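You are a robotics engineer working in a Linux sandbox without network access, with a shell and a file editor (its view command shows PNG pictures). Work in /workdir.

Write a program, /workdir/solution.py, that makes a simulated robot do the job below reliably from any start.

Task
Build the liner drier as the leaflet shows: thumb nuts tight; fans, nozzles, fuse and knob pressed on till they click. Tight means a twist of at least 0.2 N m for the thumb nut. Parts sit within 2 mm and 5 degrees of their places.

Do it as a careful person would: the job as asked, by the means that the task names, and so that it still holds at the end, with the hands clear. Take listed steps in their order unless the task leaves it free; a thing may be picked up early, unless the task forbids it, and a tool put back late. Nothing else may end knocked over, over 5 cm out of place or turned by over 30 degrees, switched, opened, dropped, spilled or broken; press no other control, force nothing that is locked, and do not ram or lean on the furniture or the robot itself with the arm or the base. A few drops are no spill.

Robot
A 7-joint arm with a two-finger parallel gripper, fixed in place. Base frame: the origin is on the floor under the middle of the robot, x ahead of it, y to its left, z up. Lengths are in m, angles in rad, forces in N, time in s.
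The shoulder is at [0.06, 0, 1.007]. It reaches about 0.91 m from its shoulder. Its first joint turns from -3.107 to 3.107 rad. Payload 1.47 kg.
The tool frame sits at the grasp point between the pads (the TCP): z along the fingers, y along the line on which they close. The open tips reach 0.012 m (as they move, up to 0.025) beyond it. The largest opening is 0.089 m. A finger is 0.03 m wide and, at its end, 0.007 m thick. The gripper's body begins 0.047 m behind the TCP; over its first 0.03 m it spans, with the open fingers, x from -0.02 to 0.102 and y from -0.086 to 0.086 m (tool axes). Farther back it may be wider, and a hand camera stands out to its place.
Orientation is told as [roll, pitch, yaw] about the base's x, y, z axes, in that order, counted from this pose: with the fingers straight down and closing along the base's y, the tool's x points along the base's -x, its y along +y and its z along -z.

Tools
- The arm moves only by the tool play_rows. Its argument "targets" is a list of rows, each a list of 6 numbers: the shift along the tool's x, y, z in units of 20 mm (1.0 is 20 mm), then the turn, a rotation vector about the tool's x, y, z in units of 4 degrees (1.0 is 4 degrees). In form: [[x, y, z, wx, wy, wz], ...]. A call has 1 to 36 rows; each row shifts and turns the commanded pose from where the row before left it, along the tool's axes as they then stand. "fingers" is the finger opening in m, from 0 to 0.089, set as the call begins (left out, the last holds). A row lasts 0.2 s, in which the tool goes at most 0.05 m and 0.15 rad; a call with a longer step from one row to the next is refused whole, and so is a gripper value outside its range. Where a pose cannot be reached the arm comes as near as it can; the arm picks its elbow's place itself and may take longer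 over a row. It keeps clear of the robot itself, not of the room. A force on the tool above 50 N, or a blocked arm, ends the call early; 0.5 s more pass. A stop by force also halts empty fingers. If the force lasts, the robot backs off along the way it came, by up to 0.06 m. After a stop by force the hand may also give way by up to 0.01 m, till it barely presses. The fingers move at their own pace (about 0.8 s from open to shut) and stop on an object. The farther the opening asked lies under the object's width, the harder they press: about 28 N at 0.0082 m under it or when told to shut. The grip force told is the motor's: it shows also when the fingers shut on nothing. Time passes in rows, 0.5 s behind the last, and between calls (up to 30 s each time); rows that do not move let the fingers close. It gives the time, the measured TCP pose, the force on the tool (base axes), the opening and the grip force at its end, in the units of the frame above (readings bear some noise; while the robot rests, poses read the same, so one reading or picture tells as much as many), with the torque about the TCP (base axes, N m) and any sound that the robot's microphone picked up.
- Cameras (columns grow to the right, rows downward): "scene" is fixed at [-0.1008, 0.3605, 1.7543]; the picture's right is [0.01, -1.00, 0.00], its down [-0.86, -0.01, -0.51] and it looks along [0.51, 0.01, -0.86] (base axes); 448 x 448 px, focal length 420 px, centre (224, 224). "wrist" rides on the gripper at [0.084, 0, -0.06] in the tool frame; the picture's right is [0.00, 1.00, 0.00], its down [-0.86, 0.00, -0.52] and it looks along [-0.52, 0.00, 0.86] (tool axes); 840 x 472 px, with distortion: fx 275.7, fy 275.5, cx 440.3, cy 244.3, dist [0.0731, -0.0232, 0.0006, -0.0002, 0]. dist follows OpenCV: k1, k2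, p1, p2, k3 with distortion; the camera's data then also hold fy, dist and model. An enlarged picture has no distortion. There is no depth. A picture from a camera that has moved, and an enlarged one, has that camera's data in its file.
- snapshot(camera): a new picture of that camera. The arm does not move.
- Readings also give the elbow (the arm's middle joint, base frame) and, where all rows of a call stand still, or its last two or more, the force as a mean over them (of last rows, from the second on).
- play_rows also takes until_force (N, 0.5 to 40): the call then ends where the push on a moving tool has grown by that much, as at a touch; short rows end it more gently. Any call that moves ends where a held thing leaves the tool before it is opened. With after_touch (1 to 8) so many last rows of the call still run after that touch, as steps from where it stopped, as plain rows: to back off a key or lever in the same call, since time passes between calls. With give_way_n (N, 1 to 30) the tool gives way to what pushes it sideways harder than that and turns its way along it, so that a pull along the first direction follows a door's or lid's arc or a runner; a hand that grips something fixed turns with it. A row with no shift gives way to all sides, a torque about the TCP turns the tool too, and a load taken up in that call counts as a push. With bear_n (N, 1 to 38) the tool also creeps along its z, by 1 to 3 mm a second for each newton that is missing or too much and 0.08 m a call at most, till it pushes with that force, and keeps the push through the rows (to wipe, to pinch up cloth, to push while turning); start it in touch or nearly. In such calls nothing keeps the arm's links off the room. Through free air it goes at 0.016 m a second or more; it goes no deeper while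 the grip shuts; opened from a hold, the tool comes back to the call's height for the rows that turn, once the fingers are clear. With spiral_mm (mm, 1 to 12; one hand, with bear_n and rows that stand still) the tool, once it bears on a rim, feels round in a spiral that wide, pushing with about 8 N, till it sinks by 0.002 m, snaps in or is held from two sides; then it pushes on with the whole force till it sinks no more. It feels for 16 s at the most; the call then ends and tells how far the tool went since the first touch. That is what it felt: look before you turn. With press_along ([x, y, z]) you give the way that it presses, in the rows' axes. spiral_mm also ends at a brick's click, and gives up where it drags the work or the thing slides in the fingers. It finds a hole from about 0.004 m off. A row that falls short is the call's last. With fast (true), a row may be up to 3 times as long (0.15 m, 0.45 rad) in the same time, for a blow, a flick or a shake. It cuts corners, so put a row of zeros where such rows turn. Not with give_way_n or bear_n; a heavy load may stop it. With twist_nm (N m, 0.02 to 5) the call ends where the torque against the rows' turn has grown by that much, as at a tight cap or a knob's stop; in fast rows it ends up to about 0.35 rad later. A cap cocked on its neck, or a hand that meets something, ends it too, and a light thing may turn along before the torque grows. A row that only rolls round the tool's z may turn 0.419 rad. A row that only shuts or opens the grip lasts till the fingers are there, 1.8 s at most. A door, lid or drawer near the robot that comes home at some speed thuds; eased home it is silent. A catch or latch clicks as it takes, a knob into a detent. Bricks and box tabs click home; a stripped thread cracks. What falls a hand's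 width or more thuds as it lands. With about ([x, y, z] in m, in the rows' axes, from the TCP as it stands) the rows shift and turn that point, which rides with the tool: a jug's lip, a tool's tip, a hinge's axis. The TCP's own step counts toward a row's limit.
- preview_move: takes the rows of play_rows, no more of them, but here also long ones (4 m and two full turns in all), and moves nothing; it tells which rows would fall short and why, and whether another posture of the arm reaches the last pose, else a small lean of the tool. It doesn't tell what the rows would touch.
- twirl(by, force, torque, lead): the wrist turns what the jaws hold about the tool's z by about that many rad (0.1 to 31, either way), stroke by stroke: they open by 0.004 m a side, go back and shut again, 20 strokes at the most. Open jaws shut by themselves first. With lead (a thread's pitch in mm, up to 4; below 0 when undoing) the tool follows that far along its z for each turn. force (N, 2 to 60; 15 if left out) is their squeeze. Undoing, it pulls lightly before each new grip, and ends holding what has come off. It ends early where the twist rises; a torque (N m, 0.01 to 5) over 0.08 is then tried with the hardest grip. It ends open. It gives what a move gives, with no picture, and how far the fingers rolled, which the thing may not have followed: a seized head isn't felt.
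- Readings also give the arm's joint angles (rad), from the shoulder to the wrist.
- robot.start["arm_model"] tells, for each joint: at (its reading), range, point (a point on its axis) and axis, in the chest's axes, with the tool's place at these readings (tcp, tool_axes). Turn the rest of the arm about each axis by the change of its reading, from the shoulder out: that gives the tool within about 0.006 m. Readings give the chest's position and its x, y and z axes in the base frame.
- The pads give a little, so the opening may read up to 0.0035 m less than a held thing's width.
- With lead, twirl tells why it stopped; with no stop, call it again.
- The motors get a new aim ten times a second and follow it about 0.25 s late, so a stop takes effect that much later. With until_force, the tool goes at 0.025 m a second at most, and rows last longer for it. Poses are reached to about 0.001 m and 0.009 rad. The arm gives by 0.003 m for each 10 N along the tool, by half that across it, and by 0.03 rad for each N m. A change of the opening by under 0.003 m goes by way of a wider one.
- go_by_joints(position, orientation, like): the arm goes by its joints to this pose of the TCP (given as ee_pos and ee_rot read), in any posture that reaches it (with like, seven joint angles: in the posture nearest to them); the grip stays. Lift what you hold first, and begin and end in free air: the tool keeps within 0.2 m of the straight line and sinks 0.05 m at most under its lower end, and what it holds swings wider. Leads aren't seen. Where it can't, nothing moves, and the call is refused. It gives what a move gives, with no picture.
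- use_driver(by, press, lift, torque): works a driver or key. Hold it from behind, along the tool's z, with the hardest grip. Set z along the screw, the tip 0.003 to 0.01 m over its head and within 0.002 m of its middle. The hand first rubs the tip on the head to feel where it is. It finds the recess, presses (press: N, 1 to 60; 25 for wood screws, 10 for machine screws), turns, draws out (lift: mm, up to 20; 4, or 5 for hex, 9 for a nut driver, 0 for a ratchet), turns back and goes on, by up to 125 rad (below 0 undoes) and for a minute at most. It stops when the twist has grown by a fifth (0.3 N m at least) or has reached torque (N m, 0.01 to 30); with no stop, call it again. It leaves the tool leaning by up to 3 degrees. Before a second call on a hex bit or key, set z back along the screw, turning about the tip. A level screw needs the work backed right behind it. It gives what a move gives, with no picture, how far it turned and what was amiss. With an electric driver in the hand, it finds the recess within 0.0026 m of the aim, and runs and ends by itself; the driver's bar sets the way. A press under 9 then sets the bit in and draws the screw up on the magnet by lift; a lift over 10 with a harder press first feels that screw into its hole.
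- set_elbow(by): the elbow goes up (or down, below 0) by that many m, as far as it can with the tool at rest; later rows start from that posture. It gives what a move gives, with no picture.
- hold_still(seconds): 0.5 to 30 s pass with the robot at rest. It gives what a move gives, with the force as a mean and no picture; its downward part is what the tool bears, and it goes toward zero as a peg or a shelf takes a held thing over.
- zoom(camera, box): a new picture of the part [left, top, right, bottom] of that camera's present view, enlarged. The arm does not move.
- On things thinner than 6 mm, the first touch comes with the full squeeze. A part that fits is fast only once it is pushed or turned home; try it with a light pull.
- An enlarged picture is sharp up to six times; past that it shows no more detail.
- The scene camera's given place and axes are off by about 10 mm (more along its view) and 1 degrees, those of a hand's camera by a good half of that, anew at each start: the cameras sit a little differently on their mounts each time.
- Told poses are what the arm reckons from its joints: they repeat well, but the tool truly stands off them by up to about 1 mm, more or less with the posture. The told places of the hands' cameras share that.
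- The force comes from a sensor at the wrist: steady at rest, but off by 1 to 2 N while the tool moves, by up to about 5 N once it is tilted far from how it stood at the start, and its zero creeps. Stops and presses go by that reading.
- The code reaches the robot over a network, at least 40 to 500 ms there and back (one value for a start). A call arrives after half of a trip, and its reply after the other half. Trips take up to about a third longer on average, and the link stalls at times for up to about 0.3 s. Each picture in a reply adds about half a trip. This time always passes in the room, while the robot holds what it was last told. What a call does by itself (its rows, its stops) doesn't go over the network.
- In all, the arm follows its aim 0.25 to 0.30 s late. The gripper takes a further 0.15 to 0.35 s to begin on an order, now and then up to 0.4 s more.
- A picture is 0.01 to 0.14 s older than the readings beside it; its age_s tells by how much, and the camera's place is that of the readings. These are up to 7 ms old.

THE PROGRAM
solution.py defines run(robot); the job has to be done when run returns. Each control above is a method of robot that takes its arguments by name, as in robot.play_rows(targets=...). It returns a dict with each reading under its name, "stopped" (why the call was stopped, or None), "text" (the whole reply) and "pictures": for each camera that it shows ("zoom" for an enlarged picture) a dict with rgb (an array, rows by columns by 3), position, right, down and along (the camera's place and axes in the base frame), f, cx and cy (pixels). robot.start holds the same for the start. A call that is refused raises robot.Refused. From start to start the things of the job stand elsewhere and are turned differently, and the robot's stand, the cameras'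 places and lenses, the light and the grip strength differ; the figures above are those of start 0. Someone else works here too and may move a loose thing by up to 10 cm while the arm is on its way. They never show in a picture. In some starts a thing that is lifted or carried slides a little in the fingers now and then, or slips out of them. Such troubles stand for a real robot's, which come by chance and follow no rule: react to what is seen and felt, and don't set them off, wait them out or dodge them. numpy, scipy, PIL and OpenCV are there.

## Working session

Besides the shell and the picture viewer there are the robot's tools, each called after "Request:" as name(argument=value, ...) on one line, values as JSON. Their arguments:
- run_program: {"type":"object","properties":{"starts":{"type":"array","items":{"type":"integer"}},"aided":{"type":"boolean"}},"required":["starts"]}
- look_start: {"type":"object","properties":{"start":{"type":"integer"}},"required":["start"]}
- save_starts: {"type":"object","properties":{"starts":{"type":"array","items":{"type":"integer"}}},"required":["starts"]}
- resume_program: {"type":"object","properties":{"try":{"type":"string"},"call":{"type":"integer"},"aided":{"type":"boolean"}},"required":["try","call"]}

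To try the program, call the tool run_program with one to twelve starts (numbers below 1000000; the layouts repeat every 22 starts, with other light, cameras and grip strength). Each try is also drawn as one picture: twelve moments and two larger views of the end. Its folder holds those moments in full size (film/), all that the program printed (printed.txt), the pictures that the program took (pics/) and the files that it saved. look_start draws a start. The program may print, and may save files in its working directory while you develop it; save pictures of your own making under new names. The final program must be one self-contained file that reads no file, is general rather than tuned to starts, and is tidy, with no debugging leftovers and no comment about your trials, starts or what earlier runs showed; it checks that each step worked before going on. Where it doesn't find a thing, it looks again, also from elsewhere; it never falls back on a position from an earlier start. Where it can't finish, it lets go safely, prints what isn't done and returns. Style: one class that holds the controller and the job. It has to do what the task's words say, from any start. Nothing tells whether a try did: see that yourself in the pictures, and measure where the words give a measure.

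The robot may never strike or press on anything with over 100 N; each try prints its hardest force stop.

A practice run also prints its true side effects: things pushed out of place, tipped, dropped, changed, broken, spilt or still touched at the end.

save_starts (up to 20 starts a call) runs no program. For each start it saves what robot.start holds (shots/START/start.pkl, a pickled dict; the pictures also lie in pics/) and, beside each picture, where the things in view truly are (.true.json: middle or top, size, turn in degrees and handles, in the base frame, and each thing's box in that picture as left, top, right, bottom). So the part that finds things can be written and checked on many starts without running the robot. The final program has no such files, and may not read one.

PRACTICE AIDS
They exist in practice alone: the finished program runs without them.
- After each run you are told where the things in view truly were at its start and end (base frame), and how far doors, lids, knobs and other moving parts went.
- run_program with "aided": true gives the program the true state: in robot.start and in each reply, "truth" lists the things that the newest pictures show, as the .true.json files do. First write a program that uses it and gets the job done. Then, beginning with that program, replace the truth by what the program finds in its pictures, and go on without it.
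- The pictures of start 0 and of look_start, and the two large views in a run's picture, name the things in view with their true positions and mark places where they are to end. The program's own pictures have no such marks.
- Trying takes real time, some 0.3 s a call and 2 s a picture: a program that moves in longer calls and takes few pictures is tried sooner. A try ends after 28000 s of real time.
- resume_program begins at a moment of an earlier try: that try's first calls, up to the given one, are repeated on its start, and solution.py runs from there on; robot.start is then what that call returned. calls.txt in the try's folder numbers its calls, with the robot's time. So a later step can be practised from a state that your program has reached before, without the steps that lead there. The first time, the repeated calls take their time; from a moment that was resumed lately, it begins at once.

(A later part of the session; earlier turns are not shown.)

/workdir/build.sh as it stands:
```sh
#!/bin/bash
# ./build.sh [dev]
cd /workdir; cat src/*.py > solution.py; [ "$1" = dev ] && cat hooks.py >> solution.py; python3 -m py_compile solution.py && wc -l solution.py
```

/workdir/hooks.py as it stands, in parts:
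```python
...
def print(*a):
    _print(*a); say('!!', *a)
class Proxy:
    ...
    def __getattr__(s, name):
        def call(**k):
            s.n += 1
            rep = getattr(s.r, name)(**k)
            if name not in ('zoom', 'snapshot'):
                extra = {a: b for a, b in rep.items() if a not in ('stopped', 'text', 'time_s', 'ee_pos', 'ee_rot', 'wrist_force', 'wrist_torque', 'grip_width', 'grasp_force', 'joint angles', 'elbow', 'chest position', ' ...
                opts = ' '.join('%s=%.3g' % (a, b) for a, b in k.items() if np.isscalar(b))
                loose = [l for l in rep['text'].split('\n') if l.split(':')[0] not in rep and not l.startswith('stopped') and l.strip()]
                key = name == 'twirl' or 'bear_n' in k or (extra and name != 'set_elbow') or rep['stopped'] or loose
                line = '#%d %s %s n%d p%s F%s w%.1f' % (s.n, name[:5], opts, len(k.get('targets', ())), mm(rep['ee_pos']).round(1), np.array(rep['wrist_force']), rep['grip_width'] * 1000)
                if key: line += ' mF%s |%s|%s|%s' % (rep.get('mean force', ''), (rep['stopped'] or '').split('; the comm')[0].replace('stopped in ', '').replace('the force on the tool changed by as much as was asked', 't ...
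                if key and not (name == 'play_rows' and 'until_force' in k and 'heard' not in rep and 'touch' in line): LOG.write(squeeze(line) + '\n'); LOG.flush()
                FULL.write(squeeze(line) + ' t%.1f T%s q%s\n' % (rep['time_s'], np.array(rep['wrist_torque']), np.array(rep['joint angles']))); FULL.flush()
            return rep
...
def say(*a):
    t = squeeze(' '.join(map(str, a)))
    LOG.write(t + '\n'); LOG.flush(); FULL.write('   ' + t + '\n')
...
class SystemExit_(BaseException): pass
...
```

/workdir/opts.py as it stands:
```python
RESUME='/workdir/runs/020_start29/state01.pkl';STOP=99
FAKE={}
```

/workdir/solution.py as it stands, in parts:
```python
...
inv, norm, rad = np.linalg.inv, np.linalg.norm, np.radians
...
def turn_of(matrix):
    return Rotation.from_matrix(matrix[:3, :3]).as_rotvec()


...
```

```bash
cd /workdir; for r in runs/016* runs/017* runs/020* runs/02[2-4]*; do echo $r $(stat -c '%y' $r/state0[0-9].pkl $r/state1*.pkl 2>/dev/null | sort | head -1 | cut -c12-19) $(stat -c '%y' $r/log.txt | cut -c12-19) $(stat -c '%y' $r/film.png | cut -c12-19); done; cat src/a_geo.py src/c_fit.py
```

```text
runs/016_start0 16:32:44 17:05:20 00:00:00
runs/016_start10 16:32:47 17:08:48 00:00:00
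runs/017_start15 17:14:12 17:49:24 00:00:00
runs/017_start19 17:14:21 17:56:43 00:00:00
runs/017_start8 17:14:18 17:18:53 00:00:00
runs/020_start23 19:56:05 20:32:32 00:00:00
runs/020_start29 19:56:07 20:00:15 00:00:00
runs/020_start33 19:56:04 22:49:23 00:00:00
runs/020_start38 19:56:07 20:28:25 00:00:00
runs/022_start33 00:27:08 00:40:28 00:00:00
runs/023_start33 00:44:23 00:54:31 00:00:00
runs/024_start29 01:01:56 01:35:17 00:00:00
"""Builds the liner drier as its leaflet shows.

Every part is known by its shape. The program finds the parts by fitting these shapes to the edges in
the hand camera's pictures, plans each grip against a height map of the bench, measures the part again
in the fingers, sets it in its place by feel and checks it there before it goes on.
"""
from functools import lru_cache
from itertools import islice, product, zip_longest
from types import SimpleNamespace as Record

import cv2
import numpy as np
from scipy import ndimage
from scipy.optimize import least_squares
from scipy.spatial.transform import Rotation

MM = 1e-3
X, Y, Z = np.eye(3)
inv, norm, rad = np.linalg.inv, np.linalg.norm, np.radians


# ---------------------------------------------------------------- poses (4 x 4 matrices)

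def unit(v):
    return v / np.maximum(norm(v, axis=-1, keepdims=True), 1e-12)


def turn(vector):
    return Rotation.from_rotvec(vector).as_matrix()


def turn_of(matrix):
    return Rotation.from_matrix(matrix[:3, :3]).as_rotvec()


def heading(angle):
    return np.stack([np.cos(angle), np.sin(angle), np.zeros_like(angle)], axis=-1)


def pose(origin=(0, 0, 0), axes=np.eye(3)):
    matrix = np.eye(4)
    matrix[:3, :3], matrix[:3, 3] = axes, origin
    return matrix


def carry(matrix, points):
    return points @ matrix[:3, :3].T + matrix[:3, 3]


def shifted(matrix, by):
    return pose(by) @ matrix


def nudged(matrix, step):
    """The pose shifted by step[:3] and turned about its own origin by step[3:6], in base axes."""
    return pose(matrix[:3, 3] + step[:3], turn(step[3:6]) @ matrix[:3, :3])


def swing(start, end):
    """The shortest turn that takes one direction to another."""
    axis = np.cross(start, end)
    if norm(axis) < 1e-9:
        axis = np.cross(start, X if abs(start[0]) < 0.9 else Y)
    return turn(unit(axis) * angle_between(start, end))


def angle_between(a, b):
    return np.arccos(np.clip(np.sum(unit(a) * unit(b), axis=-1), -1, 1))


def wrap(angle):
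    return (angle + np.pi) % (2 * np.pi) - np.pi


# ---------------------------------------------------------------- shapes (given in mm, kept in m)
# A shape is a set of solids with the edges that a camera may see on them. An edge sample is a row of
# nine numbers: its place, its direction, and the way out of the solid.

def line(start, end, out=Z, spacing=3.0):
    start, end = np.array(start, float), np.array(end, float)
    count = int(np.clip(norm(end - start) / spacing, 3, 40))
    places = start + np.outer((np.arange(count) + 0.5) / count, end - start)
    return np.hstack([places * MM, np.tile(np.r_[unit(end - start), unit(np.array(out, float))], (count, 1))])


def circle(radius, centre, out=(0, 1)):
    count = int(np.clip(3 * radius, 16, 48))
    spoke = heading(np.arange(count) * 2 * np.pi / count + radius)
    return np.hstack([(spoke * radius + centre) * MM, np.cross(Z, spoke), unit(spoke * out[0] + Z * out[1])])


def rectangle(x, y, z, out=Z):
    corners = [(x[0], y[0], z), (x[1], y[0], z), (x[1], y[1], z), (x[0], y[1], z)]
    return np.vstack([line(corners[i - 1], corners[i], out) for i in range(4)])


def turned(profile, at=(0, 0, 0)):
    """A turned solid from its outline of (radius, height) corners: up the outside, down the inside."""
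    profile = np.array(profile, float)
    along = unit(np.roll(profile, -1, axis=0) - profile)
    normals = np.c_[along[:, 1], -along[:, 0]]
    edges = [circle(r, np.add(at, Z * z), normals[i] + normals[i - 1]) for i, (r, z) in enumerate(profile) if r > 0]
    reach = profile[:, 0].max()
    return Record(profile=profile * MM, normals=normals, at=np.array(at) * MM, edges=np.vstack(edges),
                  low=np.add(at, [-reach, -reach, profile[:, 1].min()]) * MM,
                  high=np.add(at, [reach, reach, profile[:, 1].max()]) * MM)


def block(x, y, z):
    limits, edges = np.array([sorted(x), sorted(y), sorted(z)], float), []
    for axis in range(3):
        for a, b in ((0, 0), (0, 1), (1, 0), (1, 1)):
            sides = np.roll([0, a, b], axis)
            start, out = limits[[0, 1, 2], sides], np.roll([0, 2 * a - 1, 2 * b - 1], axis)
            edges.append(line(start, start + np.eye(3)[axis] * np.ptp(limits[axis]), out))
    return Record(profile=None, edges=np.vstack(edges), low=limits[:, 0] * MM, high=limits[:, 1] * MM)


def shape(*solids, marks=(), bulk=()):
    """Marks are further edges on the solids; bulk takes up room but shows no edges and hides nothing."""
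    whole = [*solids, *bulk]
    low, high = np.min([s.low for s in whole], axis=0), np.max([s.high for s in whole], axis=0)
    return Record(solids=solids, whole=whole, edges=np.vstack([s.edges for s in solids] + list(marks)), low=low, high=high,
                  middle=(low + high) / 2, radius=norm(high - low) / 2, skins={})


def outline(solid, eye):
    """Edge samples along the two lines where a turned solid's sides curve out of the eye's sight."""
    rows, eye = [np.empty((0, 9))], eye - solid.at
    for start, end, (nr, nz) in zip(solid.profile, np.roll(solid.profile, -1, axis=0), solid.normals):
        length = norm(end - start)
        cosine = (nr * start[0] - nz * (eye[2] - start[1])) / max(nr * np.hypot(*eye[:2]), 1e-9)
        if nr > 0.1 and length > 2.5 * MM and abs(cosine) < 1:
            count = int(max(3, length / (2 * MM)))
            r, z = (start + np.outer((np.arange(count) + 0.5) / count, end - start)).T
            for side in (-1, 1):
                spoke = heading(np.arctan2(eye[1], eye[0]) + side * np.arccos(cosine))
                fixed = np.tile(np.r_[nr * Z - nz * spoke, nr * spoke + nz * Z], (count, 1))
                rows.append(np.hstack([np.outer(r, spoke) + np.outer(z, Z) + solid.at, fixed]))
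    return np.vstack(rows)


def blocked(solid, points, eye):
    """Tells for each point whether the solid lies between it and the eye."""
    rays = eye - points + 1e-12
    near, far = (solid.low - points) / rays, (solid.high - points) / rays
    hit = np.maximum(np.minimum(near, far).max(axis=1), 0) < np.minimum(np.maximum(near, far).min(axis=1), 1)
    if solid.profile is None or not hit.any():
        return hit
    (px, py, pz), (dx, dy, dz) = (points[hit] - solid.at).T[:, :, None], rays[hit].T[:, :, None]
    (r0, z0), (r1, z1) = solid.profile.T, np.roll(solid.profile, -1, axis=0).T
    flat = np.abs(z1 - z0) < 1e-6
    t = (z0 - pz) / dz
    radius = np.hypot(px + t * dx, py + t * dy)
    crossed = flat & (t > 0) & (t < 1) & ((radius - r0) * (radius - r1) < 0)
    slope = (r1 - r0) / np.where(flat, 1, z1 - z0)
    r, dr = r0 + slope * (pz - z0), slope * dz
    a, b, c = dx * dx + dy * dy - dr * dr, px * dx + py * dy - r * dr, px * px + py * py - r * r
    square = b * b - a * c
    for side in (-1, 1):
        t = (side * np.sqrt(np.maximum(square, 0)) - b) / np.where(a == 0, 1e-15, a)
        crossed |= ~flat & (square > 0) & (t > 0) & (t < 1) & ((pz + t * dz - z0) * (pz + t * dz - z1) < 0)
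    hit[hit] = crossed.any(axis=1)
    return hit


def hidden(points, eye, bodies):
    """Tells for each point whether one of the (shape, pose) bodies hides it from the eye."""
    result = np.zeros(len(points), bool)
    for form, place in bodies:
        back = inv(place)
        local_points, local_eye = carry(back, points), carry(back, eye)
        for solid in form.solids:
            result |= blocked(solid, local_points, local_eye)
    return result


# ---------------------------------------------------------------- pictures and shape fitting

def make_view(picture, screens=()):
    """A picture without distortion, its camera's pose, and the bodies (the fingers) that stand before it."""
    axes = Rotation.from_matrix(np.column_stack([picture["right"], picture["down"], picture["along"]])).as_matrix()
    camera = pose(picture["position"], axes)
    return Record(rgb=np.asarray(picture["rgb"], np.uint8), told=camera, camera=camera, f=picture["f"],
                  centre=np.array([picture["cx"], picture["cy"]]) - 0.5, screens=list(screens), layers={})


def project(view, points):
    """The pixels and depths of points."""
    local = (points - view.camera[:3, 3]) @ view.camera[:3, :3]
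    depth = np.maximum(local[..., 2], 1e-3)
    return local[..., :2] / depth[..., None] * view.f + view.centre, depth


def inside(view, pixels, margin=3):
    return np.all((pixels > margin) & (pixels < np.array(view.rgb.shape[1::-1]) - 1 - margin), axis=-1)


def rays_of(view, pixels):
    flat = (np.asarray(pixels, float) - view.centre) / view.f
    return unit(np.concatenate([flat, np.ones_like(flat[..., :1])], axis=-1) @ view.camera[:3, :3].T)


def on_plane(view, pixels, height):
    rays, eye = rays_of(view, pixels), view.camera[:3, 3]
    return eye + rays * (height - eye[2]) / np.minimum(rays[..., 2:], -1e-3)


def sample(image, pixels):
    """The image's values at pixels (rows by columns by 2)."""
    return cv2.remap(image, pixels.astype(np.float32), None, cv2.INTER_LINEAR, borderMode=cv2.BORDER_CONSTANT)


def gradients(view, stride):
    """The picture's structure tensor (xx, xy, yy) for a search in steps of so many pixels."""
    if stride not in view.layers:
        image = cv2.GaussianBlur(np.log(view.rgb.astype(np.float32) + 25), (0, 0), 0.8 * stride)
        gx, gy = (cv2.Sobel(image, cv2.CV_32F, i, 1 - i, scale=stride / 8) for i in (1, 0))
        view.layers[stride] = np.dstack([(gx * gx).sum(2), (gx * gy).sum(2), (gy * gy).sum(2)])
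    return view.layers[stride]


def edge_strength(tensor, nx, ny):
    """How much of an edge with this normal there is: the contrast across it less that along it."""
    xx, xy, yy = tensor[..., 0], tensor[..., 1], tensor[..., 2]
    across = np.maximum(xx * nx * nx + 2 * xy * nx * ny + yy * ny * ny, 0)
    return np.sqrt(across) - 1.5 * np.sqrt(np.maximum(xx + yy - across, 0))


def visible_edges(form, place, view, screens=()):
    """The shape's edge samples (in its own frame) that the view should show."""
    eye = view.camera[:3, 3]
    local_eye = carry(inv(place), eye)
    edges = np.vstack([form.edges] + [outline(s, local_eye) for s in form.solids if s.profile is not None])
    edges = edges[inside(view, project(view, carry(place, edges[:, :3]))[0])]
    lifted = carry(place, edges[:, :3] + 0.15 * MM * edges[:, 6:])
    return edges[~hidden(lifted, eye, [(form, place), *view.screens, *screens])]


def edges_in_view(view, place, edges):
    """The edge samples' places, pixels, normals in the picture and m per pixel."""
    points = carry(place, edges[:, :3])
    pixels, depth = project(view, points)
    ahead = unit(project(view, points + 0.1 * MM * edges[:, 3:6] @ place[:3, :3].T)[0] - pixels)
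    return points, pixels, ahead[:, ::-1] * [-1, 1], depth / view.f


def match_edges(view, place, edges, spread):
    """Looks across each edge sample, about spread (m) far, for the picture's edge. Gives the samples' places,
    how far off their edges are (m), the direction of that, and how much each match counts (0 to 1)."""
    points, pixels, normals, scale = edges_in_view(view, place, edges)
    width = np.maximum(spread / scale, 0.7)
    stride = int(2 ** np.clip(np.floor(np.log2(np.median(width) / 3)), 0, 3))
    reach = int(min(np.ceil(2.5 * np.median(width) / stride) + 2, 30))
    steps = np.arange(-reach, reach + 1) * stride
    tensor = sample(gradients(view, stride), pixels[:, None] + steps[:, None] * normals[:, None])
    strength = np.maximum(edge_strength(tensor, normals[:, :1], normals[:, 1:]), 0)
    before, here, after = strength[:, :-2], strength[:, 1:-1], strength[:, 2:]
    offsets = steps[1:-1] + stride * 0.5 * (after - before) / np.maximum(2 * here - before - after, 1e-9)
    peak = (here > before) & (here >= after)
    offsets = np.where(peak, offsets, 0)
    worth = peak * here ** 2 / (here ** 2 + 0.025 ** 2) * np.exp(-0.5 * (offsets / width[:, None]) ** 2)
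    best = np.arange(len(points)), worth.argmax(axis=1)
    slant = np.sum(normals * (pixels - view.centre), axis=1) / view.f
    across = np.c_[normals, -slant] @ view.camera[:3, :3].T
    return points, offsets[best] * scale, across, worth[best]


def fit(form, place, views, spreads=(2, 1, 0.5, 0.25), hold=(0.02,) * 3 + (1,) * 3, screens=(), anchor=None):
    """Moves the shape till its edges lie on those in the views. The spreads (mm) narrow the search stage by
    stage; hold tells how far (m and rad, base axes) the pose is expected to lie from anchor, or from its start.
    Gives the pose, the share of the edges that were found, and their count."""
    anchor, stiffness = place if anchor is None else anchor, 1 / np.square(hold)
    found = shown = 0
    for spread in spreads:
        seen = [(view, visible_edges(form, place, view, screens)) for view in views]
        seen = [(view, edges) for view, edges in seen if len(edges) > 5]
        for _ in range(4):
            drift = np.r_[place[:3, 3] - anchor[:3, 3], turn_of(place @ inv(anchor))]
            matrix, vector, found, shown = np.diag(stiffness), -stiffness * drift, 0, 0
            for view, edges in seen:
                points, offsets, across, worth = match_edges(view, place, edges, spread * MM)
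                rows = np.c_[across, np.cross(points - place[:3, 3], across)]
                weighted = rows.T * worth / (2 * spread * MM) ** 2
                matrix, vector = matrix + weighted @ rows, vector + weighted @ offsets
                found, shown = found + worth.sum(), shown + len(worth)
            place = nudged(place, np.linalg.solve(matrix, vector))
    return Record(pose=place, share=found / max(shown, 60), found=found)
```

```bash
cd /workdir; grep -n "anchor\|\.found\b" src/*.py | grep -v "^src/c_fit"; python3 - <<'P'
def sub(path, old, new):
    s=open(path).read(); assert s.count(old)==1,(path,old[:50],s.count(old)); open(path,'w').write(s.replace(old,new))
C='src/c_fit.py'
sub(C,', screens=(), anchor=None):',', screens=()):')
sub(C,'''is expected to lie from anchor, or from its start.
    Gives the pose, the share of the edges that were found, and their count."""
    anchor, stiffness = place if anchor is None else anchor, 1 / np.square(hold)''','''is expected to lie from its start.
    Gives the pose and the share of the edges that were found."""
    start, stiffness = place, 1 / np.square(hold)''')
sub(C,'place[:3, 3] - anchor[:3, 3], turn_of(place @ inv(anchor))','place[:3, 3] - start[:3, 3], turn_of(place @ inv(start))')
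sub(C,', share=found / max(shown, 60), found=found)',', share=found / max(shown, 60))')
sub('hooks.py',"""            s.n += 1
            rep = getattr(s.r, name)(**k)
""","""            s.n += 1
            rep = getattr(s.r, name)(**k)
            if rep.get('time_s', 0) > 2600: say('DEV TIME LIMIT'); raise SystemExit_()
""")
P
./build.sh; python3 - <<'P'
import ast,re,collections
s=open('/workdir/solution.py').read(); t=ast.parse(s)
names=collections.Counter(re.findall(r'[A-Za-z_]\w*',s))
defs=set()
for n in ast.walk(t):
    if isinstance(n,ast.FunctionDef): defs.add(n.name); defs|={a.arg for a in n.args.args}
    if isinstance(n,ast.Name) and isinstance(n.ctx,ast.Store): defs.add(n.id)
    if isinstance(n,ast.keyword) and n.arg: defs.add(n.arg)
print([d for d in defs if names[d]<2])
for f in ast.walk(t):
    if isinstance(f,ast.FunctionDef):
        st={n.id for n in ast.walk(f) if isinstance(n,ast.Name) and isinstance(n.ctx,ast.Store)}|{a.arg for a in f.args.args}
        ld={n.id for n in ast.walk(f) if isinstance(n,ast.Name) and isinstance(n.ctx,ast.Load)}
        if st-ld-{'_','self'}: print(f.name,st-ld-{'_','self'})
print(max(map(len,s.split('\n'))), sum(len(l)>140 for l in s.split('\n')))
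P
printf "RESUME=None;STOP=99\nFAKE={}\n" > opts.py; ./build.sh dev
```

```text
1806 solution.py
['endpoint', 'reverse', 'like', 'spiral_mm', 'initial', 'press_along', 'default', 'run', 'x_scale', 'dtype', 'orientation', 'borderMode', 'loss', '__init__', 'maxsize', 'weights', 'give_way_n']
level_guesses {'score'}
187 15
1895 solution.py
```

Request:
run_program(starts=[25,26,27,28,34,35,36,39,40,46,52,51])

```text
start 25: the program ran to its end; ended at 1257 s after 513 calls; force stops 0; side effects: none; picture: runs/025_start25/film.png
truly, at the start (base frame, m): liner drier base middle [0.431, 0.361, 0.775], turned -45.0 degrees; fan motor middle [0.211, 0.761, 0.765], turned 146.0 degrees; air duct middle [0.267, 0.627, 0.781], turned -45.0 degrees; heater barrel middle [0.154, 0.614, 0.766], turned 31.0 degrees; fan motor middle [0.529, 0.066, 0.773], turned 104.0 degrees; air duct middle [0.68, 0.039, 0.781], turned 45.0 degrees; heater barrel middle [0.501, 0.153, 0.766], turned -14.0 degrees; clamp bar middle [0.529, -0.02, 0.744], turned -38.0 degrees; air filter middle [0.118, 0.507, 0.754], turned -45.0 degrees; fan middle [0.236, 0.31, 0.748], turned -141.0 degrees; nozzle middle [0.015, 0.466, 0.774], turned -73.0 degrees; thumb nut middle [0.472, 0.483, 0.746], turned -31.0 degrees; fan middle [0.339, 0.261, 0.748], turned -122.0 degrees; nozzle middle [0.788, 0.086, 0.779], turned -33.0 degrees; thumb nut middle [0.611, 0.35, 0.746], turned -28.0 degrees; timer knob middle [0.383, 0.174, 0.748], turned 119.0 degrees
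truly, at the end (base frame, m): liner drier base middle [0.431, 0.361, 0.775], turned -45.0 degrees; air duct middle [0.502, 0.29, 0.818], turned -80.0 degrees; heater barrel middle [0.501, 0.291, 0.861], turned -12.0 degrees; air duct middle [0.361, 0.432, 0.818], turned 107.0 degrees; heater barrel middle [0.36, 0.432, 0.861], turned 21.0 degrees; clamp bar middle [0.431, 0.361, 0.793], turned -45.0 degrees; air filter middle [0.474, 0.404, 0.788], turned 135.0 degrees; nozzle middle [0.36, 0.432, 0.906], turned -117.0 degrees; thumb nut middle [0.45, 0.342, 0.804], turned 83.0 degrees; nozzle middle [0.5, 0.291, 0.907], turned 4.0 degrees; thumb nut middle [0.413, 0.379, 0.804], turned -38.0 degrees; timer knob middle [0.415, 0.295, 0.794], turned 131.0 degrees; fuse carrier middle [0.366, 0.344, 0.784], turned 29.0 degrees; spindle thumb nut middle [0.728, 0.375, 0.849], turned -45.0 degrees; clamp flange middle [0.728, 0.375, 0.837], turned -45.0 degrees
heater barrel: the fingers didn't close on the part
All parts of the liner drier are in place.

start 26: the program did not end by itself; ended at 56 s after 27 calls; force stops 0; side effects: none; picture: runs/025_start26/film.png
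truly, at the start (base frame, m): liner drier base middle [0.442, 0.356, 0.775], turned -44.0 degrees; fan motor middle [0.248, 0.445, 0.773], turned 130.0 degrees; air duct middle [0.251, 0.614, 0.781], turned -47.0 degrees; heater barrel middle [0.262, 0.324, 0.758], turned 132.0 degrees; fan motor middle [0.805, -0.004, 0.765], turned -160.0 degrees; air duct middle [0.644, -0.006, 0.781], turned 64.0 degrees; heater barrel middle [0.636, 0.139, 0.766], turned -44.0 degrees; clamp bar middle [0.375, 0.199, 0.744], turned 163.0 degrees; air filter middle [0.099, 0.5, 0.754], turned -47.0 degrees; fan middle [0.217, 0.386, 0.751], turned -31.0 degrees; nozzle middle [0.2, 0.734, 0.779], turned -19.0 degrees; thumb nut middle [0.388, 0.599, 0.746], turned 174.0 degrees; fan middle [0.584, 0.208, 0.756], turned -97.0 degrees; nozzle middle [0.566, 0.048, 0.782], turned 168.0 degrees; thumb nut middle [0.511, 0.099, 0.754], turned -176.0 degrees; timer knob middle [0.72, 0.197, 0.756], turned 139.0 degrees
truly, at the end (base frame, m): liner drier base middle [0.442, 0.356, 0.775], turned -44.0 degrees; fan motor middle [0.248, 0.445, 0.773], turned 130.0 degrees; air duct middle [0.251, 0.614, 0.781], turned -47.0 degrees; heater barrel middle [0.262, 0.324, 0.758], turned 132.0 degrees; fan motor middle [0.805, -0.004, 0.765], turned -160.0 degrees; air duct middle [0.644, -0.006, 0.781], turned 64.0 degrees; heater barrel middle [0.636, 0.139, 0.766], turned -44.0 degrees; clamp bar middle [0.375, 0.199, 0.744], turned 163.0 degrees; air filter middle [0.099, 0.5, 0.754], turned -47.0 degrees; fan middle [0.217, 0.386, 0.751], turned -31.0 degrees; nozzle middle [0.2, 0.734, 0.779], turned -19.0 degrees; thumb nut middle [0.388, 0.599, 0.746], turned 174.0 degrees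; fan middle [0.584, 0.208, 0.756], turned -97.0 degrees; nozzle middle [0.566, 0.048, 0.782], turned 168.0 degrees; thumb nut middle [0.511, 0.099, 0.754], turned -176.0 degrees; fuse carrier middle [0.193, 0.531, 0.763], turned 39.0 degrees

start 27: the program ran to its end; ended at 1459 s after 563 calls; force stops 0; side effects: none; picture: runs/025_start27/film.png
truly, at the start (base frame, m): liner drier base middle [0.431, 0.431, 0.775], turned -45.0 degrees; fan motor middle [0.313, 0.571, 0.773], turned -89.0 degrees; air duct middle [0.229, 0.69, 0.781], turned 80.0 degrees; heater barrel middle [0.082, 0.517, 0.758], turned -53.0 degrees; fan motor middle [0.803, 0.199, 0.773], turned 172.0 degrees; air duct middle [0.697, 0.25, 0.781], turned 43.0 degrees; heater barrel middle [0.343, 0.295, 0.758], turned 60.0 degrees; clamp bar middle [0.601, 0.075, 0.752], turned 159.0 degrees; air filter middle [0.118, 0.578, 0.754], turned -45.0 degrees; fan middle [0.33, 0.72, 0.751], turned -105.0 degrees; nozzle middle [0.039, 0.612, 0.782], turned -33.0 degrees; thumb nut middle [0.24, 0.379, 0.746], turned 13.0 degrees; fan middle [0.578, 0.294, 0.756], turned 91.0 degrees; nozzle middle [0.739, 0.075, 0.774], turned -73.0 degrees; thumb nut middle [0.598, 0.46, 0.746], turned -112.0 degrees; timer knob middle [0.55, 0.226, 0.756], turned 126.0 degrees
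truly, at the end (base frame, m): 
filter: the part has swung in the fingers
filter: the part has swung in the fingers
All parts of the liner drier are in place.

start 28: the program ran to its end; ended at 277 s after 117 calls; force stops 0; side effects: ld motor0 on the floor; picture: runs/025_start28/film.png
truly, at the start (base frame, m): liner drier base middle [0.431, 0.29, 0.775], turned -45.0 degrees; fan motor middle [0.258, 0.293, 0.765], turned 78.0 degrees; air duct middle [0.282, 0.427, 0.781], turned 31.0 degrees; heater barrel middle [0.229, 0.672, 0.764], turned 109.0 degrees; fan motor middle [0.54, 0.011, 0.773], turned 28.0 degrees; air duct middle [0.774, 0.117, 0.781], turned -131.0 degrees; heater barrel middle [0.391, 0.08, 0.758], turned 121.0 degrees; clamp bar middle [0.613, -0.097, 0.752], turned 3.0 degrees; air filter middle [0.125, 0.436, 0.754], turned -43.0 degrees; fan middle [0.553, 0.351, 0.748], turned -17.0 degrees; nozzle middle [0.215, 0.357, 0.782], turned 29.0 degrees; thumb nut middle [0.106, 0.353, 0.746], turned 51.0 degrees; fan middle [0.338, 0.148, 0.748], turned 103.0 degrees; nozzle middle [0.776, -0.097, 0.774], turned -173.0 degrees; thumb nut middle [0.81, 0.012, 0.746], turned 160.0 degrees; timer knob middle [0.533, 0.093, 0.756], turned 93.0 degrees
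truly, at the end (base frame, m): liner drier base middle [0.431, 0.29, 0.775], turned -45.0 degrees; air duct middle [0.282, 0.427, 0.781], turned 31.0 degrees; heater barrel middle [0.229, 0.672, 0.764], turned 109.0 degrees; fan motor middle [0.361, 0.36, 0.792], turned 85.0 degrees; air duct middle [0.774, 0.117, 0.781], turned -131.0 degrees; heater barrel middle [0.391, 0.08, 0.758], turned 121.0 degrees; clamp bar middle [0.613, -0.097, 0.752], turned 3.0 degrees; air filter middle [0.125, 0.436, 0.754], turned -43.0 degrees; fan middle [0.553, 0.351, 0.748], turned -17.0 degrees; nozzle middle [0.215, 0.357, 0.782], turned 29.0 degrees; thumb nut middle [0.106, 0.353, 0.746], turned 51.0 degrees; fan middle [0.338, 0.148, 0.748], turned 103.0 degrees; nozzle middle [0.776, -0.097, 0.774], turned -173.0 degrees; thumb nut middle [0.81, 0.012, 0.746], turned 160.0 degrees; timer knob middle [0.533, 0.093, 0.756], turned 93.0 degrees; fuse carrier middle [0.011, 0.45, 0.755], turned -62.0 degrees
motor: the part has slipped out of the fingers
Stopped: no motor is to be found.
Not in place: motor, fan, fan, duct, duct, clamp bar, thumb nut, thumb nut, knob, fuse, filter, heater barrel, heater barrel, nozzle, nozzle.

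start 34: the program ran to its end; ended at 1213 s after 509 calls; force stops 0; side effects: none; picture: runs/025_start34/film.png
truly, at the start (base frame, m): liner drier base middle [0.497, 0.299, 0.775], turned -48.0 degrees; fan motor middle [0.321, 0.222, 0.765], turned -117.0 degrees; air duct middle [0.313, 0.472, 0.781], turned -11.0 degrees; heater barrel middle [0.092, 0.492, 0.763], turned 10.0 degrees; fan motor middle [0.414, 0.205, 0.765], turned 14.0 degrees; air duct middle [0.591, 0.072, 0.781], turned -99.0 degrees; heater barrel middle [0.72, 0.023, 0.766], turned 86.0 degrees; clamp bar middle [0.666, -0.04, 0.752], turned -47.0 degrees; air filter middle [0.189, 0.436, 0.754], turned -45.0 degrees; fan middle [0.256, 0.296, 0.752], turned -99.0 degrees; nozzle middle [0.22, 0.515, 0.783], turned 80.0 degrees; thumb nut middle [0.146, 0.394, 0.746], turned 26.0 degrees; fan middle [0.625, -0.099, 0.748], turned -167.0 degrees; nozzle middle [0.831, -0.032, 0.778], turned -139.0 degrees; thumb nut middle [0.476, 0.105, 0.746], turned 135.0 degrees; timer knob middle [0.628, 0.161, 0.754], turned 130.0 degrees
truly, at the end (base frame, m): liner drier base middle [0.497, 0.299, 0.775], turned -48.0 degrees; air duct middle [0.564, 0.225, 0.818], turned -41.0 degrees; heater barrel middle [0.092, 0.492, 0.763], turned 10.0 degrees; air duct middle [0.43, 0.373, 0.818], turned -54.0 degrees; heater barrel middle [0.72, 0.023, 0.766], turned 86.0 degrees; clamp bar middle [0.497, 0.299, 0.793], turned -48.0 degrees; air filter middle [0.355, 0.522, 0.754], turned 60.0 degrees; nozzle middle [0.22, 0.515, 0.783], turned 80.0 degrees; thumb nut middle [0.514, 0.28, 0.804], turned -20.0 degrees; fan middle [0.429, 0.372, 0.813], turned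 -143.0 degrees; nozzle middle [0.831, -0.032, 0.778], turned -139.0 degrees; thumb nut middle [0.479, 0.318, 0.804], turned 116.0 degrees; timer knob middle [0.477, 0.234, 0.794], turned -119.0 degrees; fuse carrier middle [0.43, 0.286, 0.784], turned -178.0 degrees; green parts board middle [0.272, 0.491, 0.749], turned -45.0 degrees
filter: the part has swung in the fingers
filter: the part has swung in the fingers
filter: the part has swung in the fingers
filter: the part has swung in the fingers
Stopped: the filter wouldn't go into its place.
Not in place: filter, heater barrel, heater barrel, nozzle, nozzle.

start 35: the program ran to its end; ended at 1620 s after 648 calls; force stops 0; side effects: none; picture: runs/025_start35/film.png
truly, at the start (base frame, m): liner drier base middle [0.502, 0.219, 0.775], turned -45.0 degrees; fan motor middle [0.293, 0.204, 0.765], turned 105.0 degrees; air duct middle [0.337, 0.486, 0.781], turned -45.0 degrees; heater barrel middle [0.163, 0.501, 0.764], turned 126.0 degrees; fan motor middle [0.638, 0.288, 0.765], turned -168.0 degrees; air duct middle [0.757, 0.085, 0.781], turned -51.0 degrees; heater barrel middle [0.461, 0.028, 0.758], turned 145.0 degrees; clamp bar middle [0.645, -0.147, 0.752], turned -7.0 degrees; air filter middle [0.189, 0.366, 0.754], turned -45.0 degrees; fan middle [0.405, 0.128, 0.748], turned -74.0 degrees; nozzle middle [0.29, 0.613, 0.778], turned 153.0 degrees; thumb nut middle [0.154, 0.318, 0.746], turned 82.0 degrees; fan middle [0.823, -0.192, 0.748], turned -61.0 degrees; nozzle middle [0.827, 0.018, 0.782], turned 116.0 degrees; thumb nut middle [0.357, 0.184, 0.746], turned -164.0 degrees; timer knob middle [0.581, -0.005, 0.756], turned -95.0 degrees
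truly, at the end (base frame, m): liner drier base middle [0.502, 0.219, 0.775], turned -45.0 degrees; air duct middle [0.431, 0.289, 0.818], turned -64.0 degrees; heater barrel middle [0.572, 0.148, 0.861], turned 43.0 degrees; fan motor middle [0.431, 0.289, 0.792], turned -151.0 degrees; air duct middle [0.572, 0.149, 0.818], turned -34.0 degrees; heater barrel middle [0.306, 0.429, 0.766], turned -33.0 degrees; clamp bar middle [0.502, 0.219, 0.793], turned -45.0 degrees; air filter middle [0.544, 0.262, 0.788], turned -45.0 degrees; fan middle [0.431, 0.289, 0.813], turned -76.0 degrees; nozzle middle [0.572, 0.149, 0.906], turned 90.0 degrees; thumb nut middle [0.52, 0.201, 0.804], turned 26.0 degrees; nozzle middle [0.306, 0.429, 0.811], turned -62.0 degrees; thumb nut middle [0.483, 0.237, 0.804], turned 148.0 degrees; timer knob middle [0.485, 0.153, 0.794], turned -59.0 degrees; fuse carrier middle [0.436, 0.203, 0.784], turned 79.0 degrees; green parts board middle [0.272, 0.421, 0.749], turned -45.0 degrees
fan: the part has slipped out of the fingers
thumb nut: the part has slipped out of the fingers
nozzle: the part has slipped out of the fingers
nozzle: the arm was stopped: stopped in row 3: the arm was blocked (forearm on something outside); the commanded pose is now the measured one
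nozzle: the fingers didn't close on the part
nozzle: the fingers didn't close on the part
Not in place: nozzle.

start 36: the program ran to its end; ended at 1123 s after 470 calls; force stops 0; side effects: none; picture: runs/025_start36/film.png
truly, at the start (base frame, m): liner drier base middle [0.461, 0.334, 0.775], turned -42.0 degrees; fan motor middle [0.584, 0.39, 0.765], turned -29.0 degrees; air duct middle [0.32, 0.621, 0.781], turned 154.0 degrees; heater barrel middle [0.218, 0.508, 0.766], turned 98.0 degrees; fan motor middle [0.636, 0.236, 0.773], turned 56.0 degrees; air duct middle [0.6, -0.041, 0.78], turned -28.0 degrees; heater barrel middle [0.68, 0.163, 0.766], turned 48.0 degrees; clamp bar middle [0.497, 0.086, 0.752], turned 164.0 degrees; air filter middle [0.153, 0.472, 0.754], turned -45.0 degrees; fan middle [0.233, 0.696, 0.756], turned -103.0 degrees; nozzle middle [0.07, 0.463, 0.774], turned 49.0 degrees; thumb nut middle [0.406, 0.542, 0.754], turned 84.0 degrees; fan middle [0.325, 0.252, 0.748], turned 128.0 degrees; nozzle middle [0.766, 0.05, 0.782], turned 5.0 degrees; thumb nut middle [0.677, -0.066, 0.754], turned 55.0 degrees; timer knob middle [0.82, -0.027, 0.748], turned 86.0 degrees
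truly, at the end (base frame, m): liner drier base middle [0.461, 0.334, 0.775], turned -42.0 degrees; air duct middle [0.387, 0.4, 0.818], turned 148.0 degrees; heater barrel middle [0.386, 0.4, 0.861], turned 81.0 degrees; air duct middle [0.536, 0.267, 0.818], turned 37.0 degrees; heater barrel middle [0.536, 0.268, 0.861], turned 61.0 degrees; clamp bar middle [0.46, 0.334, 0.793], turned 139.0 degrees; air filter middle [0.501, 0.379, 0.788], turned 138.0 degrees; nozzle middle [0.387, 0.399, 0.907], turned 26.0 degrees; thumb nut middle [0.48, 0.317, 0.804], turned 27.0 degrees; nozzle middle [0.535, 0.268, 0.906], turned 16.0 degrees; thumb nut middle [0.441, 0.351, 0.804], turned 74.0 degrees; timer knob middle [0.448, 0.267, 0.794], turned 77.0 degrees; fuse carrier middle [0.396, 0.314, 0.785], turned -135.0 degrees; green parts board middle [0.237, 0.527, 0.749], turned -45.0 degrees
All parts of the liner drier are in place.

start 39: the program ran to its end; ended at 1335 s after 515 calls; force stops 0; side effects: none; picture: runs/025_start39/film.png
truly, at the start (base frame, m): liner drier base middle [0.458, 0.37, 0.775], turned -40.0 degrees; fan motor middle [0.187, 0.344, 0.765], turned 65.0 degrees; air duct middle [0.26, 0.596, 0.781], turned 141.0 degrees; heater barrel middle [0.042, 0.555, 0.764], turned -20.0 degrees; fan motor middle [0.493, 0.046, 0.765], turned 154.0 degrees; air duct middle [0.698, 0.196, 0.781], turned -45.0 degrees; heater barrel middle [0.64, 0.063, 0.766], turned -4.0 degrees; clamp bar middle [0.615, -0.063, 0.751], turned -79.0 degrees; air filter middle [0.134, 0.505, 0.754], turned -43.0 degrees; fan middle [0.335, 0.174, 0.748], turned -106.0 degrees; nozzle middle [0.331, 0.527, 0.782], turned -29.0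 degrees; thumb nut middle [0.234, 0.742, 0.751], turned -133.0 degrees; fan middle [0.43, 0.091, 0.748], turned 92.0 degrees; nozzle middle [0.752, 0.081, 0.782], turned -163.0 degrees; thumb nut middle [0.365, 0.236, 0.746], turned 16.0 degrees; timer knob middle [0.545, 0.08, 0.756], turned -13.0 degrees
truly, at the end (base frame, m): liner drier base middle [0.457, 0.37, 0.775], turned -40.0 degrees; air duct middle [0.533, 0.305, 0.818], turned 99.0 degrees; heater barrel middle [0.534, 0.306, 0.861], turned -101.0 degrees; air duct middle [0.381, 0.435, 0.818], turned -5.0 degrees; heater barrel middle [0.382, 0.434, 0.861], turned 64.0 degrees; clamp bar middle [0.458, 0.37, 0.793], turned -40.0 degrees; air filter middle [0.496, 0.415, 0.788], turned -41.0 degrees; nozzle middle [0.381, 0.433, 0.906], turned -51.0 degrees; thumb nut middle [0.477, 0.353, 0.804], turned 103.0 degrees; nozzle middle [0.533, 0.306, 0.906], turned -130.0 degrees; thumb nut middle [0.438, 0.386, 0.804], turned 6.0 degrees; timer knob middle [0.447, 0.303, 0.794], turned 27.0 degrees; fuse carrier middle [0.393, 0.348, 0.784], turned 137.0 degrees; spindle thumb nut middle [0.728, 0.375, 0.849], turned -45.0 degrees; clamp flange middle [0.728, 0.375, 0.837], turned -45.0 degrees
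thumb nut: the part has slipped out of the fingers
thumb nut: the part has slipped out of the fingers
All parts of the liner drier are in place.

start 40: the program ran to its end; ended at 1225 s after 550 calls; force stops 0; side effects: none; picture: runs/025_start40/film.png
truly, at the start (base frame, m): liner drier base middle [0.473, 0.317, 0.775], turned -42.0 degrees; fan motor middle [0.059, 0.456, 0.765], turned -119.0 degrees; air duct middle [0.356, 0.51, 0.781], turned -63.0 degrees; heater barrel middle [0.281, 0.453, 0.766], turned -83.0 degrees; fan motor middle [0.802, -0.021, 0.765], turned -20.0 degrees; air duct middle [0.733, 0.161, 0.781], turned -45.0 degrees; heater barrel middle [0.611, 0.03, 0.766], turned -118.0 degrees; clamp bar middle [0.64, 0.176, 0.752], turned 52.0 degrees; air filter middle [0.186, 0.488, 0.754], turned -45.0 degrees; fan middle [0.17, 0.371, 0.748], turned 29.0 degrees; nozzle middle [0.208, 0.647, 0.782], turned -22.0 degrees; thumb nut middle [0.301, 0.271, 0.746], turned 112.0 degrees; fan middle [0.728, -0.032, 0.754], turned 150.0 degrees; nozzle middle [0.833, 0.058, 0.779], turned 3.0 degrees; thumb nut middle [0.703, 0.259, 0.752], turned -150.0 degrees; timer knob middle [0.543, -0.028, 0.748], turned 0.0 degrees
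truly, at the end (base frame, m): 
fan: the part has slipped out of the fingers
duct: the fingers didn't close on the part
thumb nut: the part has slipped out of the fingers
All parts of the liner drier are in place.

start 46: the program ran to its end; ended at 1244 s after 487 calls; force stops 0; side effects: none; picture: runs/025_start46/film.png
truly, at the start (base frame, m): liner drier base middle [0.396, 0.272, 0.775], turned -116.0 degrees; fan motor middle [0.338, 0.465, 0.773], turned 154.0 degrees; air duct middle [0.251, 0.422, 0.781], turned 60.0 degrees; heater barrel middle [0.116, 0.339, 0.758], turned 20.0 degrees; fan motor middle [0.653, 0.256, 0.768], turned -122.0 degrees; air duct middle [0.537, 0.137, 0.781], turned 75.0 degrees; heater barrel middle [0.707, 0.102, 0.766], turned 81.0 degrees; clamp bar middle [0.59, 0.034, 0.752], turned 25.0 degrees; air filter middle [0.118, 0.436, 0.754], turned -45.0 degrees; fan middle [0.02, 0.423, 0.748], turned 56.0 degrees; nozzle middle [0.17, 0.63, 0.782], turned 22.0 degrees; thumb nut middle [0.057, 0.503, 0.754], turned -34.0 degrees; fan middle [0.593, -0.086, 0.756], turned 176.0 degrees; nozzle middle [0.708, -0.166, 0.774], turned -169.0 degrees; thumb nut middle [0.789, -0.053, 0.746], turned -114.0 degrees; timer knob middle [0.454, 0.069, 0.753], turned -31.0 degrees
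truly, at the end (base frame, m): liner drier base middle [0.396, 0.272, 0.775], turned -116.0 degrees; air duct middle [0.439, 0.361, 0.818], turned 38.0 degrees; heater barrel middle [0.353, 0.182, 0.861], turned -30.0 degrees; air duct middle [0.353, 0.181, 0.818], turned 90.0 degrees; heater barrel middle [0.439, 0.361, 0.861], turned 123.0 degrees; clamp bar middle [0.395, 0.272, 0.793], turned 64.0 degrees; air filter middle [0.45, 0.246, 0.788], turned -116.0 degrees; nozzle middle [0.439, 0.361, 0.906], turned -17.0 degrees; thumb nut middle [0.407, 0.295, 0.804], turned -133.0 degrees; fan middle [0.439, 0.361, 0.813], turned -126.0 degrees; nozzle middle [0.353, 0.182, 0.906], turned -117.0 degrees; thumb nut middle [0.385, 0.248, 0.804], turned -109.0 degrees; timer knob middle [0.328, 0.265, 0.794], turned 79.0 degrees; fuse carrier middle [0.359, 0.328, 0.784], turned -179.0 degrees; spindle thumb nut middle [0.728, 0.304, 0.849], turned -45.0 degrees; clamp flange middle [0.728, 0.304, 0.837], turned -45.0 degrees
filter: the part has swung in the fingers
All parts of the liner drier are in place.

start 52: the program ran to its end; ended at 1459 s after 515 calls; force stops 0; side effects: none; picture: runs/025_start52/film.png
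truly, at the start (base frame, m): liner drier base middle [0.445, 0.247, 0.775], turned 35.0 degrees; fan motor middle [0.17, 0.272, 0.765], turned 160.0 degrees; air duct middle [0.319, 0.564, 0.781], turned 90.0 degrees; heater barrel middle [0.286, 0.409, 0.766], turned -33.0 degrees; fan motor middle [0.497, 0.027, 0.765], turned -28.0 degrees; air duct middle [0.605, -0.086, 0.781], turned -47.0 degrees; heater barrel middle [0.618, 0.1, 0.763], turned -30.0 degrees; clamp bar middle [0.825, -0.211, 0.744], turned 112.0 degrees; air filter middle [0.189, 0.366, 0.754], turned -45.0 degrees; fan middle [0.407, 0.445, 0.756], turned 26.0 degrees; nozzle middle [0.245, 0.308, 0.782], turned -52.0 degrees; thumb nut middle [0.215, 0.232, 0.746], turned 84.0 degrees; fan middle [0.632, -0.174, 0.748], turned 9.0 degrees; nozzle middle [0.864, 0.003, 0.782], turned 95.0 degrees; thumb nut middle [0.756, -0.039, 0.754], turned 65.0 degrees; timer knob middle [0.535, -0.069, 0.748], turned 50.0 degrees
truly, at the end (base frame, m): liner drier base middle [0.445, 0.247, 0.775], turned 35.0 degrees; air duct middle [0.526, 0.305, 0.818], turned 45.0 degrees; heater barrel middle [0.364, 0.189, 0.861], turned -57.0 degrees; air duct middle [0.364, 0.189, 0.818], turned -9.0 degrees; heater barrel middle [0.526, 0.304, 0.861], turned -28.0 degrees; clamp bar middle [0.445, 0.247, 0.793], turned -144.0 degrees; air filter middle [0.41, 0.296, 0.788], turned 35.0 degrees; nozzle middle [0.364, 0.189, 0.906], turned -81.0 degrees; thumb nut middle [0.466, 0.262, 0.804], turned 73.0 degrees; fan middle [0.526, 0.305, 0.813], turned -11.0 degrees; nozzle middle [0.526, 0.305, 0.906], turned 125.0 degrees; thumb nut middle [0.424, 0.232, 0.804], turned 59.0 degrees; timer knob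 middle [0.507, 0.22, 0.794], turned 49.0 degrees; fuse carrier middle [0.45, 0.179, 0.784], turned 154.0 degrees; green parts board middle [0.272, 0.421, 0.749], turned -45.0 degrees; liner drier leaflet middle [0.521, 0.585, 0.873], turned -45.0 degrees
thumb nut: the part has slipped out of the fingers
All parts of the liner drier are in place.

start 51: the program ran to its end; ended at 1330 s after 610 calls; force stops 0; side effects: none; picture: runs/025_start51/film.png
truly, at the start (base frame, m): liner drier base middle [0.468, 0.409, 0.775], turned -42.0 degrees; fan motor middle [0.578, 0.491, 0.765], turned -1.0 degrees; air duct middle [0.309, 0.549, 0.781], turned -96.0 degrees; heater barrel middle [0.209, 0.591, 0.766], turned 144.0 degrees; fan motor middle [0.757, 0.306, 0.754], turned -40.0 degrees; air duct middle [0.422, 0.2, 0.773], turned 25.0 degrees; heater barrel middle [0.689, 0.206, 0.766], turned 105.0 degrees; clamp bar middle [0.718, 0.057, 0.752], turned -65.0 degrees; air filter middle [0.15, 0.551, 0.754], turned -49.0 degrees; fan middle [0.259, 0.356, 0.748], turned 110.0 degrees; nozzle middle [0.257, 0.759, 0.782], turned -166.0 degrees; thumb nut middle [0.403, 0.624, 0.752], turned 56.0 degrees; fan middle [0.639, 0.279, 0.756], turned -127.0 degrees; nozzle middle [0.822, 0.145, 0.782], turned 40.0 degrees; thumb nut middle [0.671, 0.352, 0.752], turned -135.0 degrees; timer knob middle [0.646, 0.008, 0.756], turned 75.0 degrees
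truly, at the end (base frame, m): liner drier base middle [0.468, 0.409, 0.775], turned -42.0 degrees; air duct middle [0.542, 0.343, 0.818], turned -139.0 degrees; heater barrel middle [0.542, 0.343, 0.861], turned 117.0 degrees; air duct middle [0.394, 0.477, 0.818], turned 50.0 degrees; heater barrel middle [0.393, 0.477, 0.861], turned 143.0 degrees; clamp bar middle [0.468, 0.409, 0.793], turned -42.0 degrees; air filter middle [0.509, 0.454, 0.788], turned -42.0 degrees; nozzle middle [0.542, 0.343, 0.906], turned 152.0 degrees; thumb nut middle [0.449, 0.427, 0.804], turned -155.0 degrees; nozzle middle [0.394, 0.477, 0.906], turned 87.0 degrees; thumb nut middle [0.487, 0.392, 0.804], turned -126.0 degrees; timer knob middle [0.455, 0.343, 0.794], turned 116.0 degrees; fuse carrier middle [0.403, 0.39, 0.784], turned 159.0 degrees
thumb nut: the part has slipped out of the fingers
heater barrel: the part has slipped out of the fingers
heater barrel: the part has slipped out of the fingers
heater barrel: the fingers didn't close on the part
All parts of the liner drier are in place.
```

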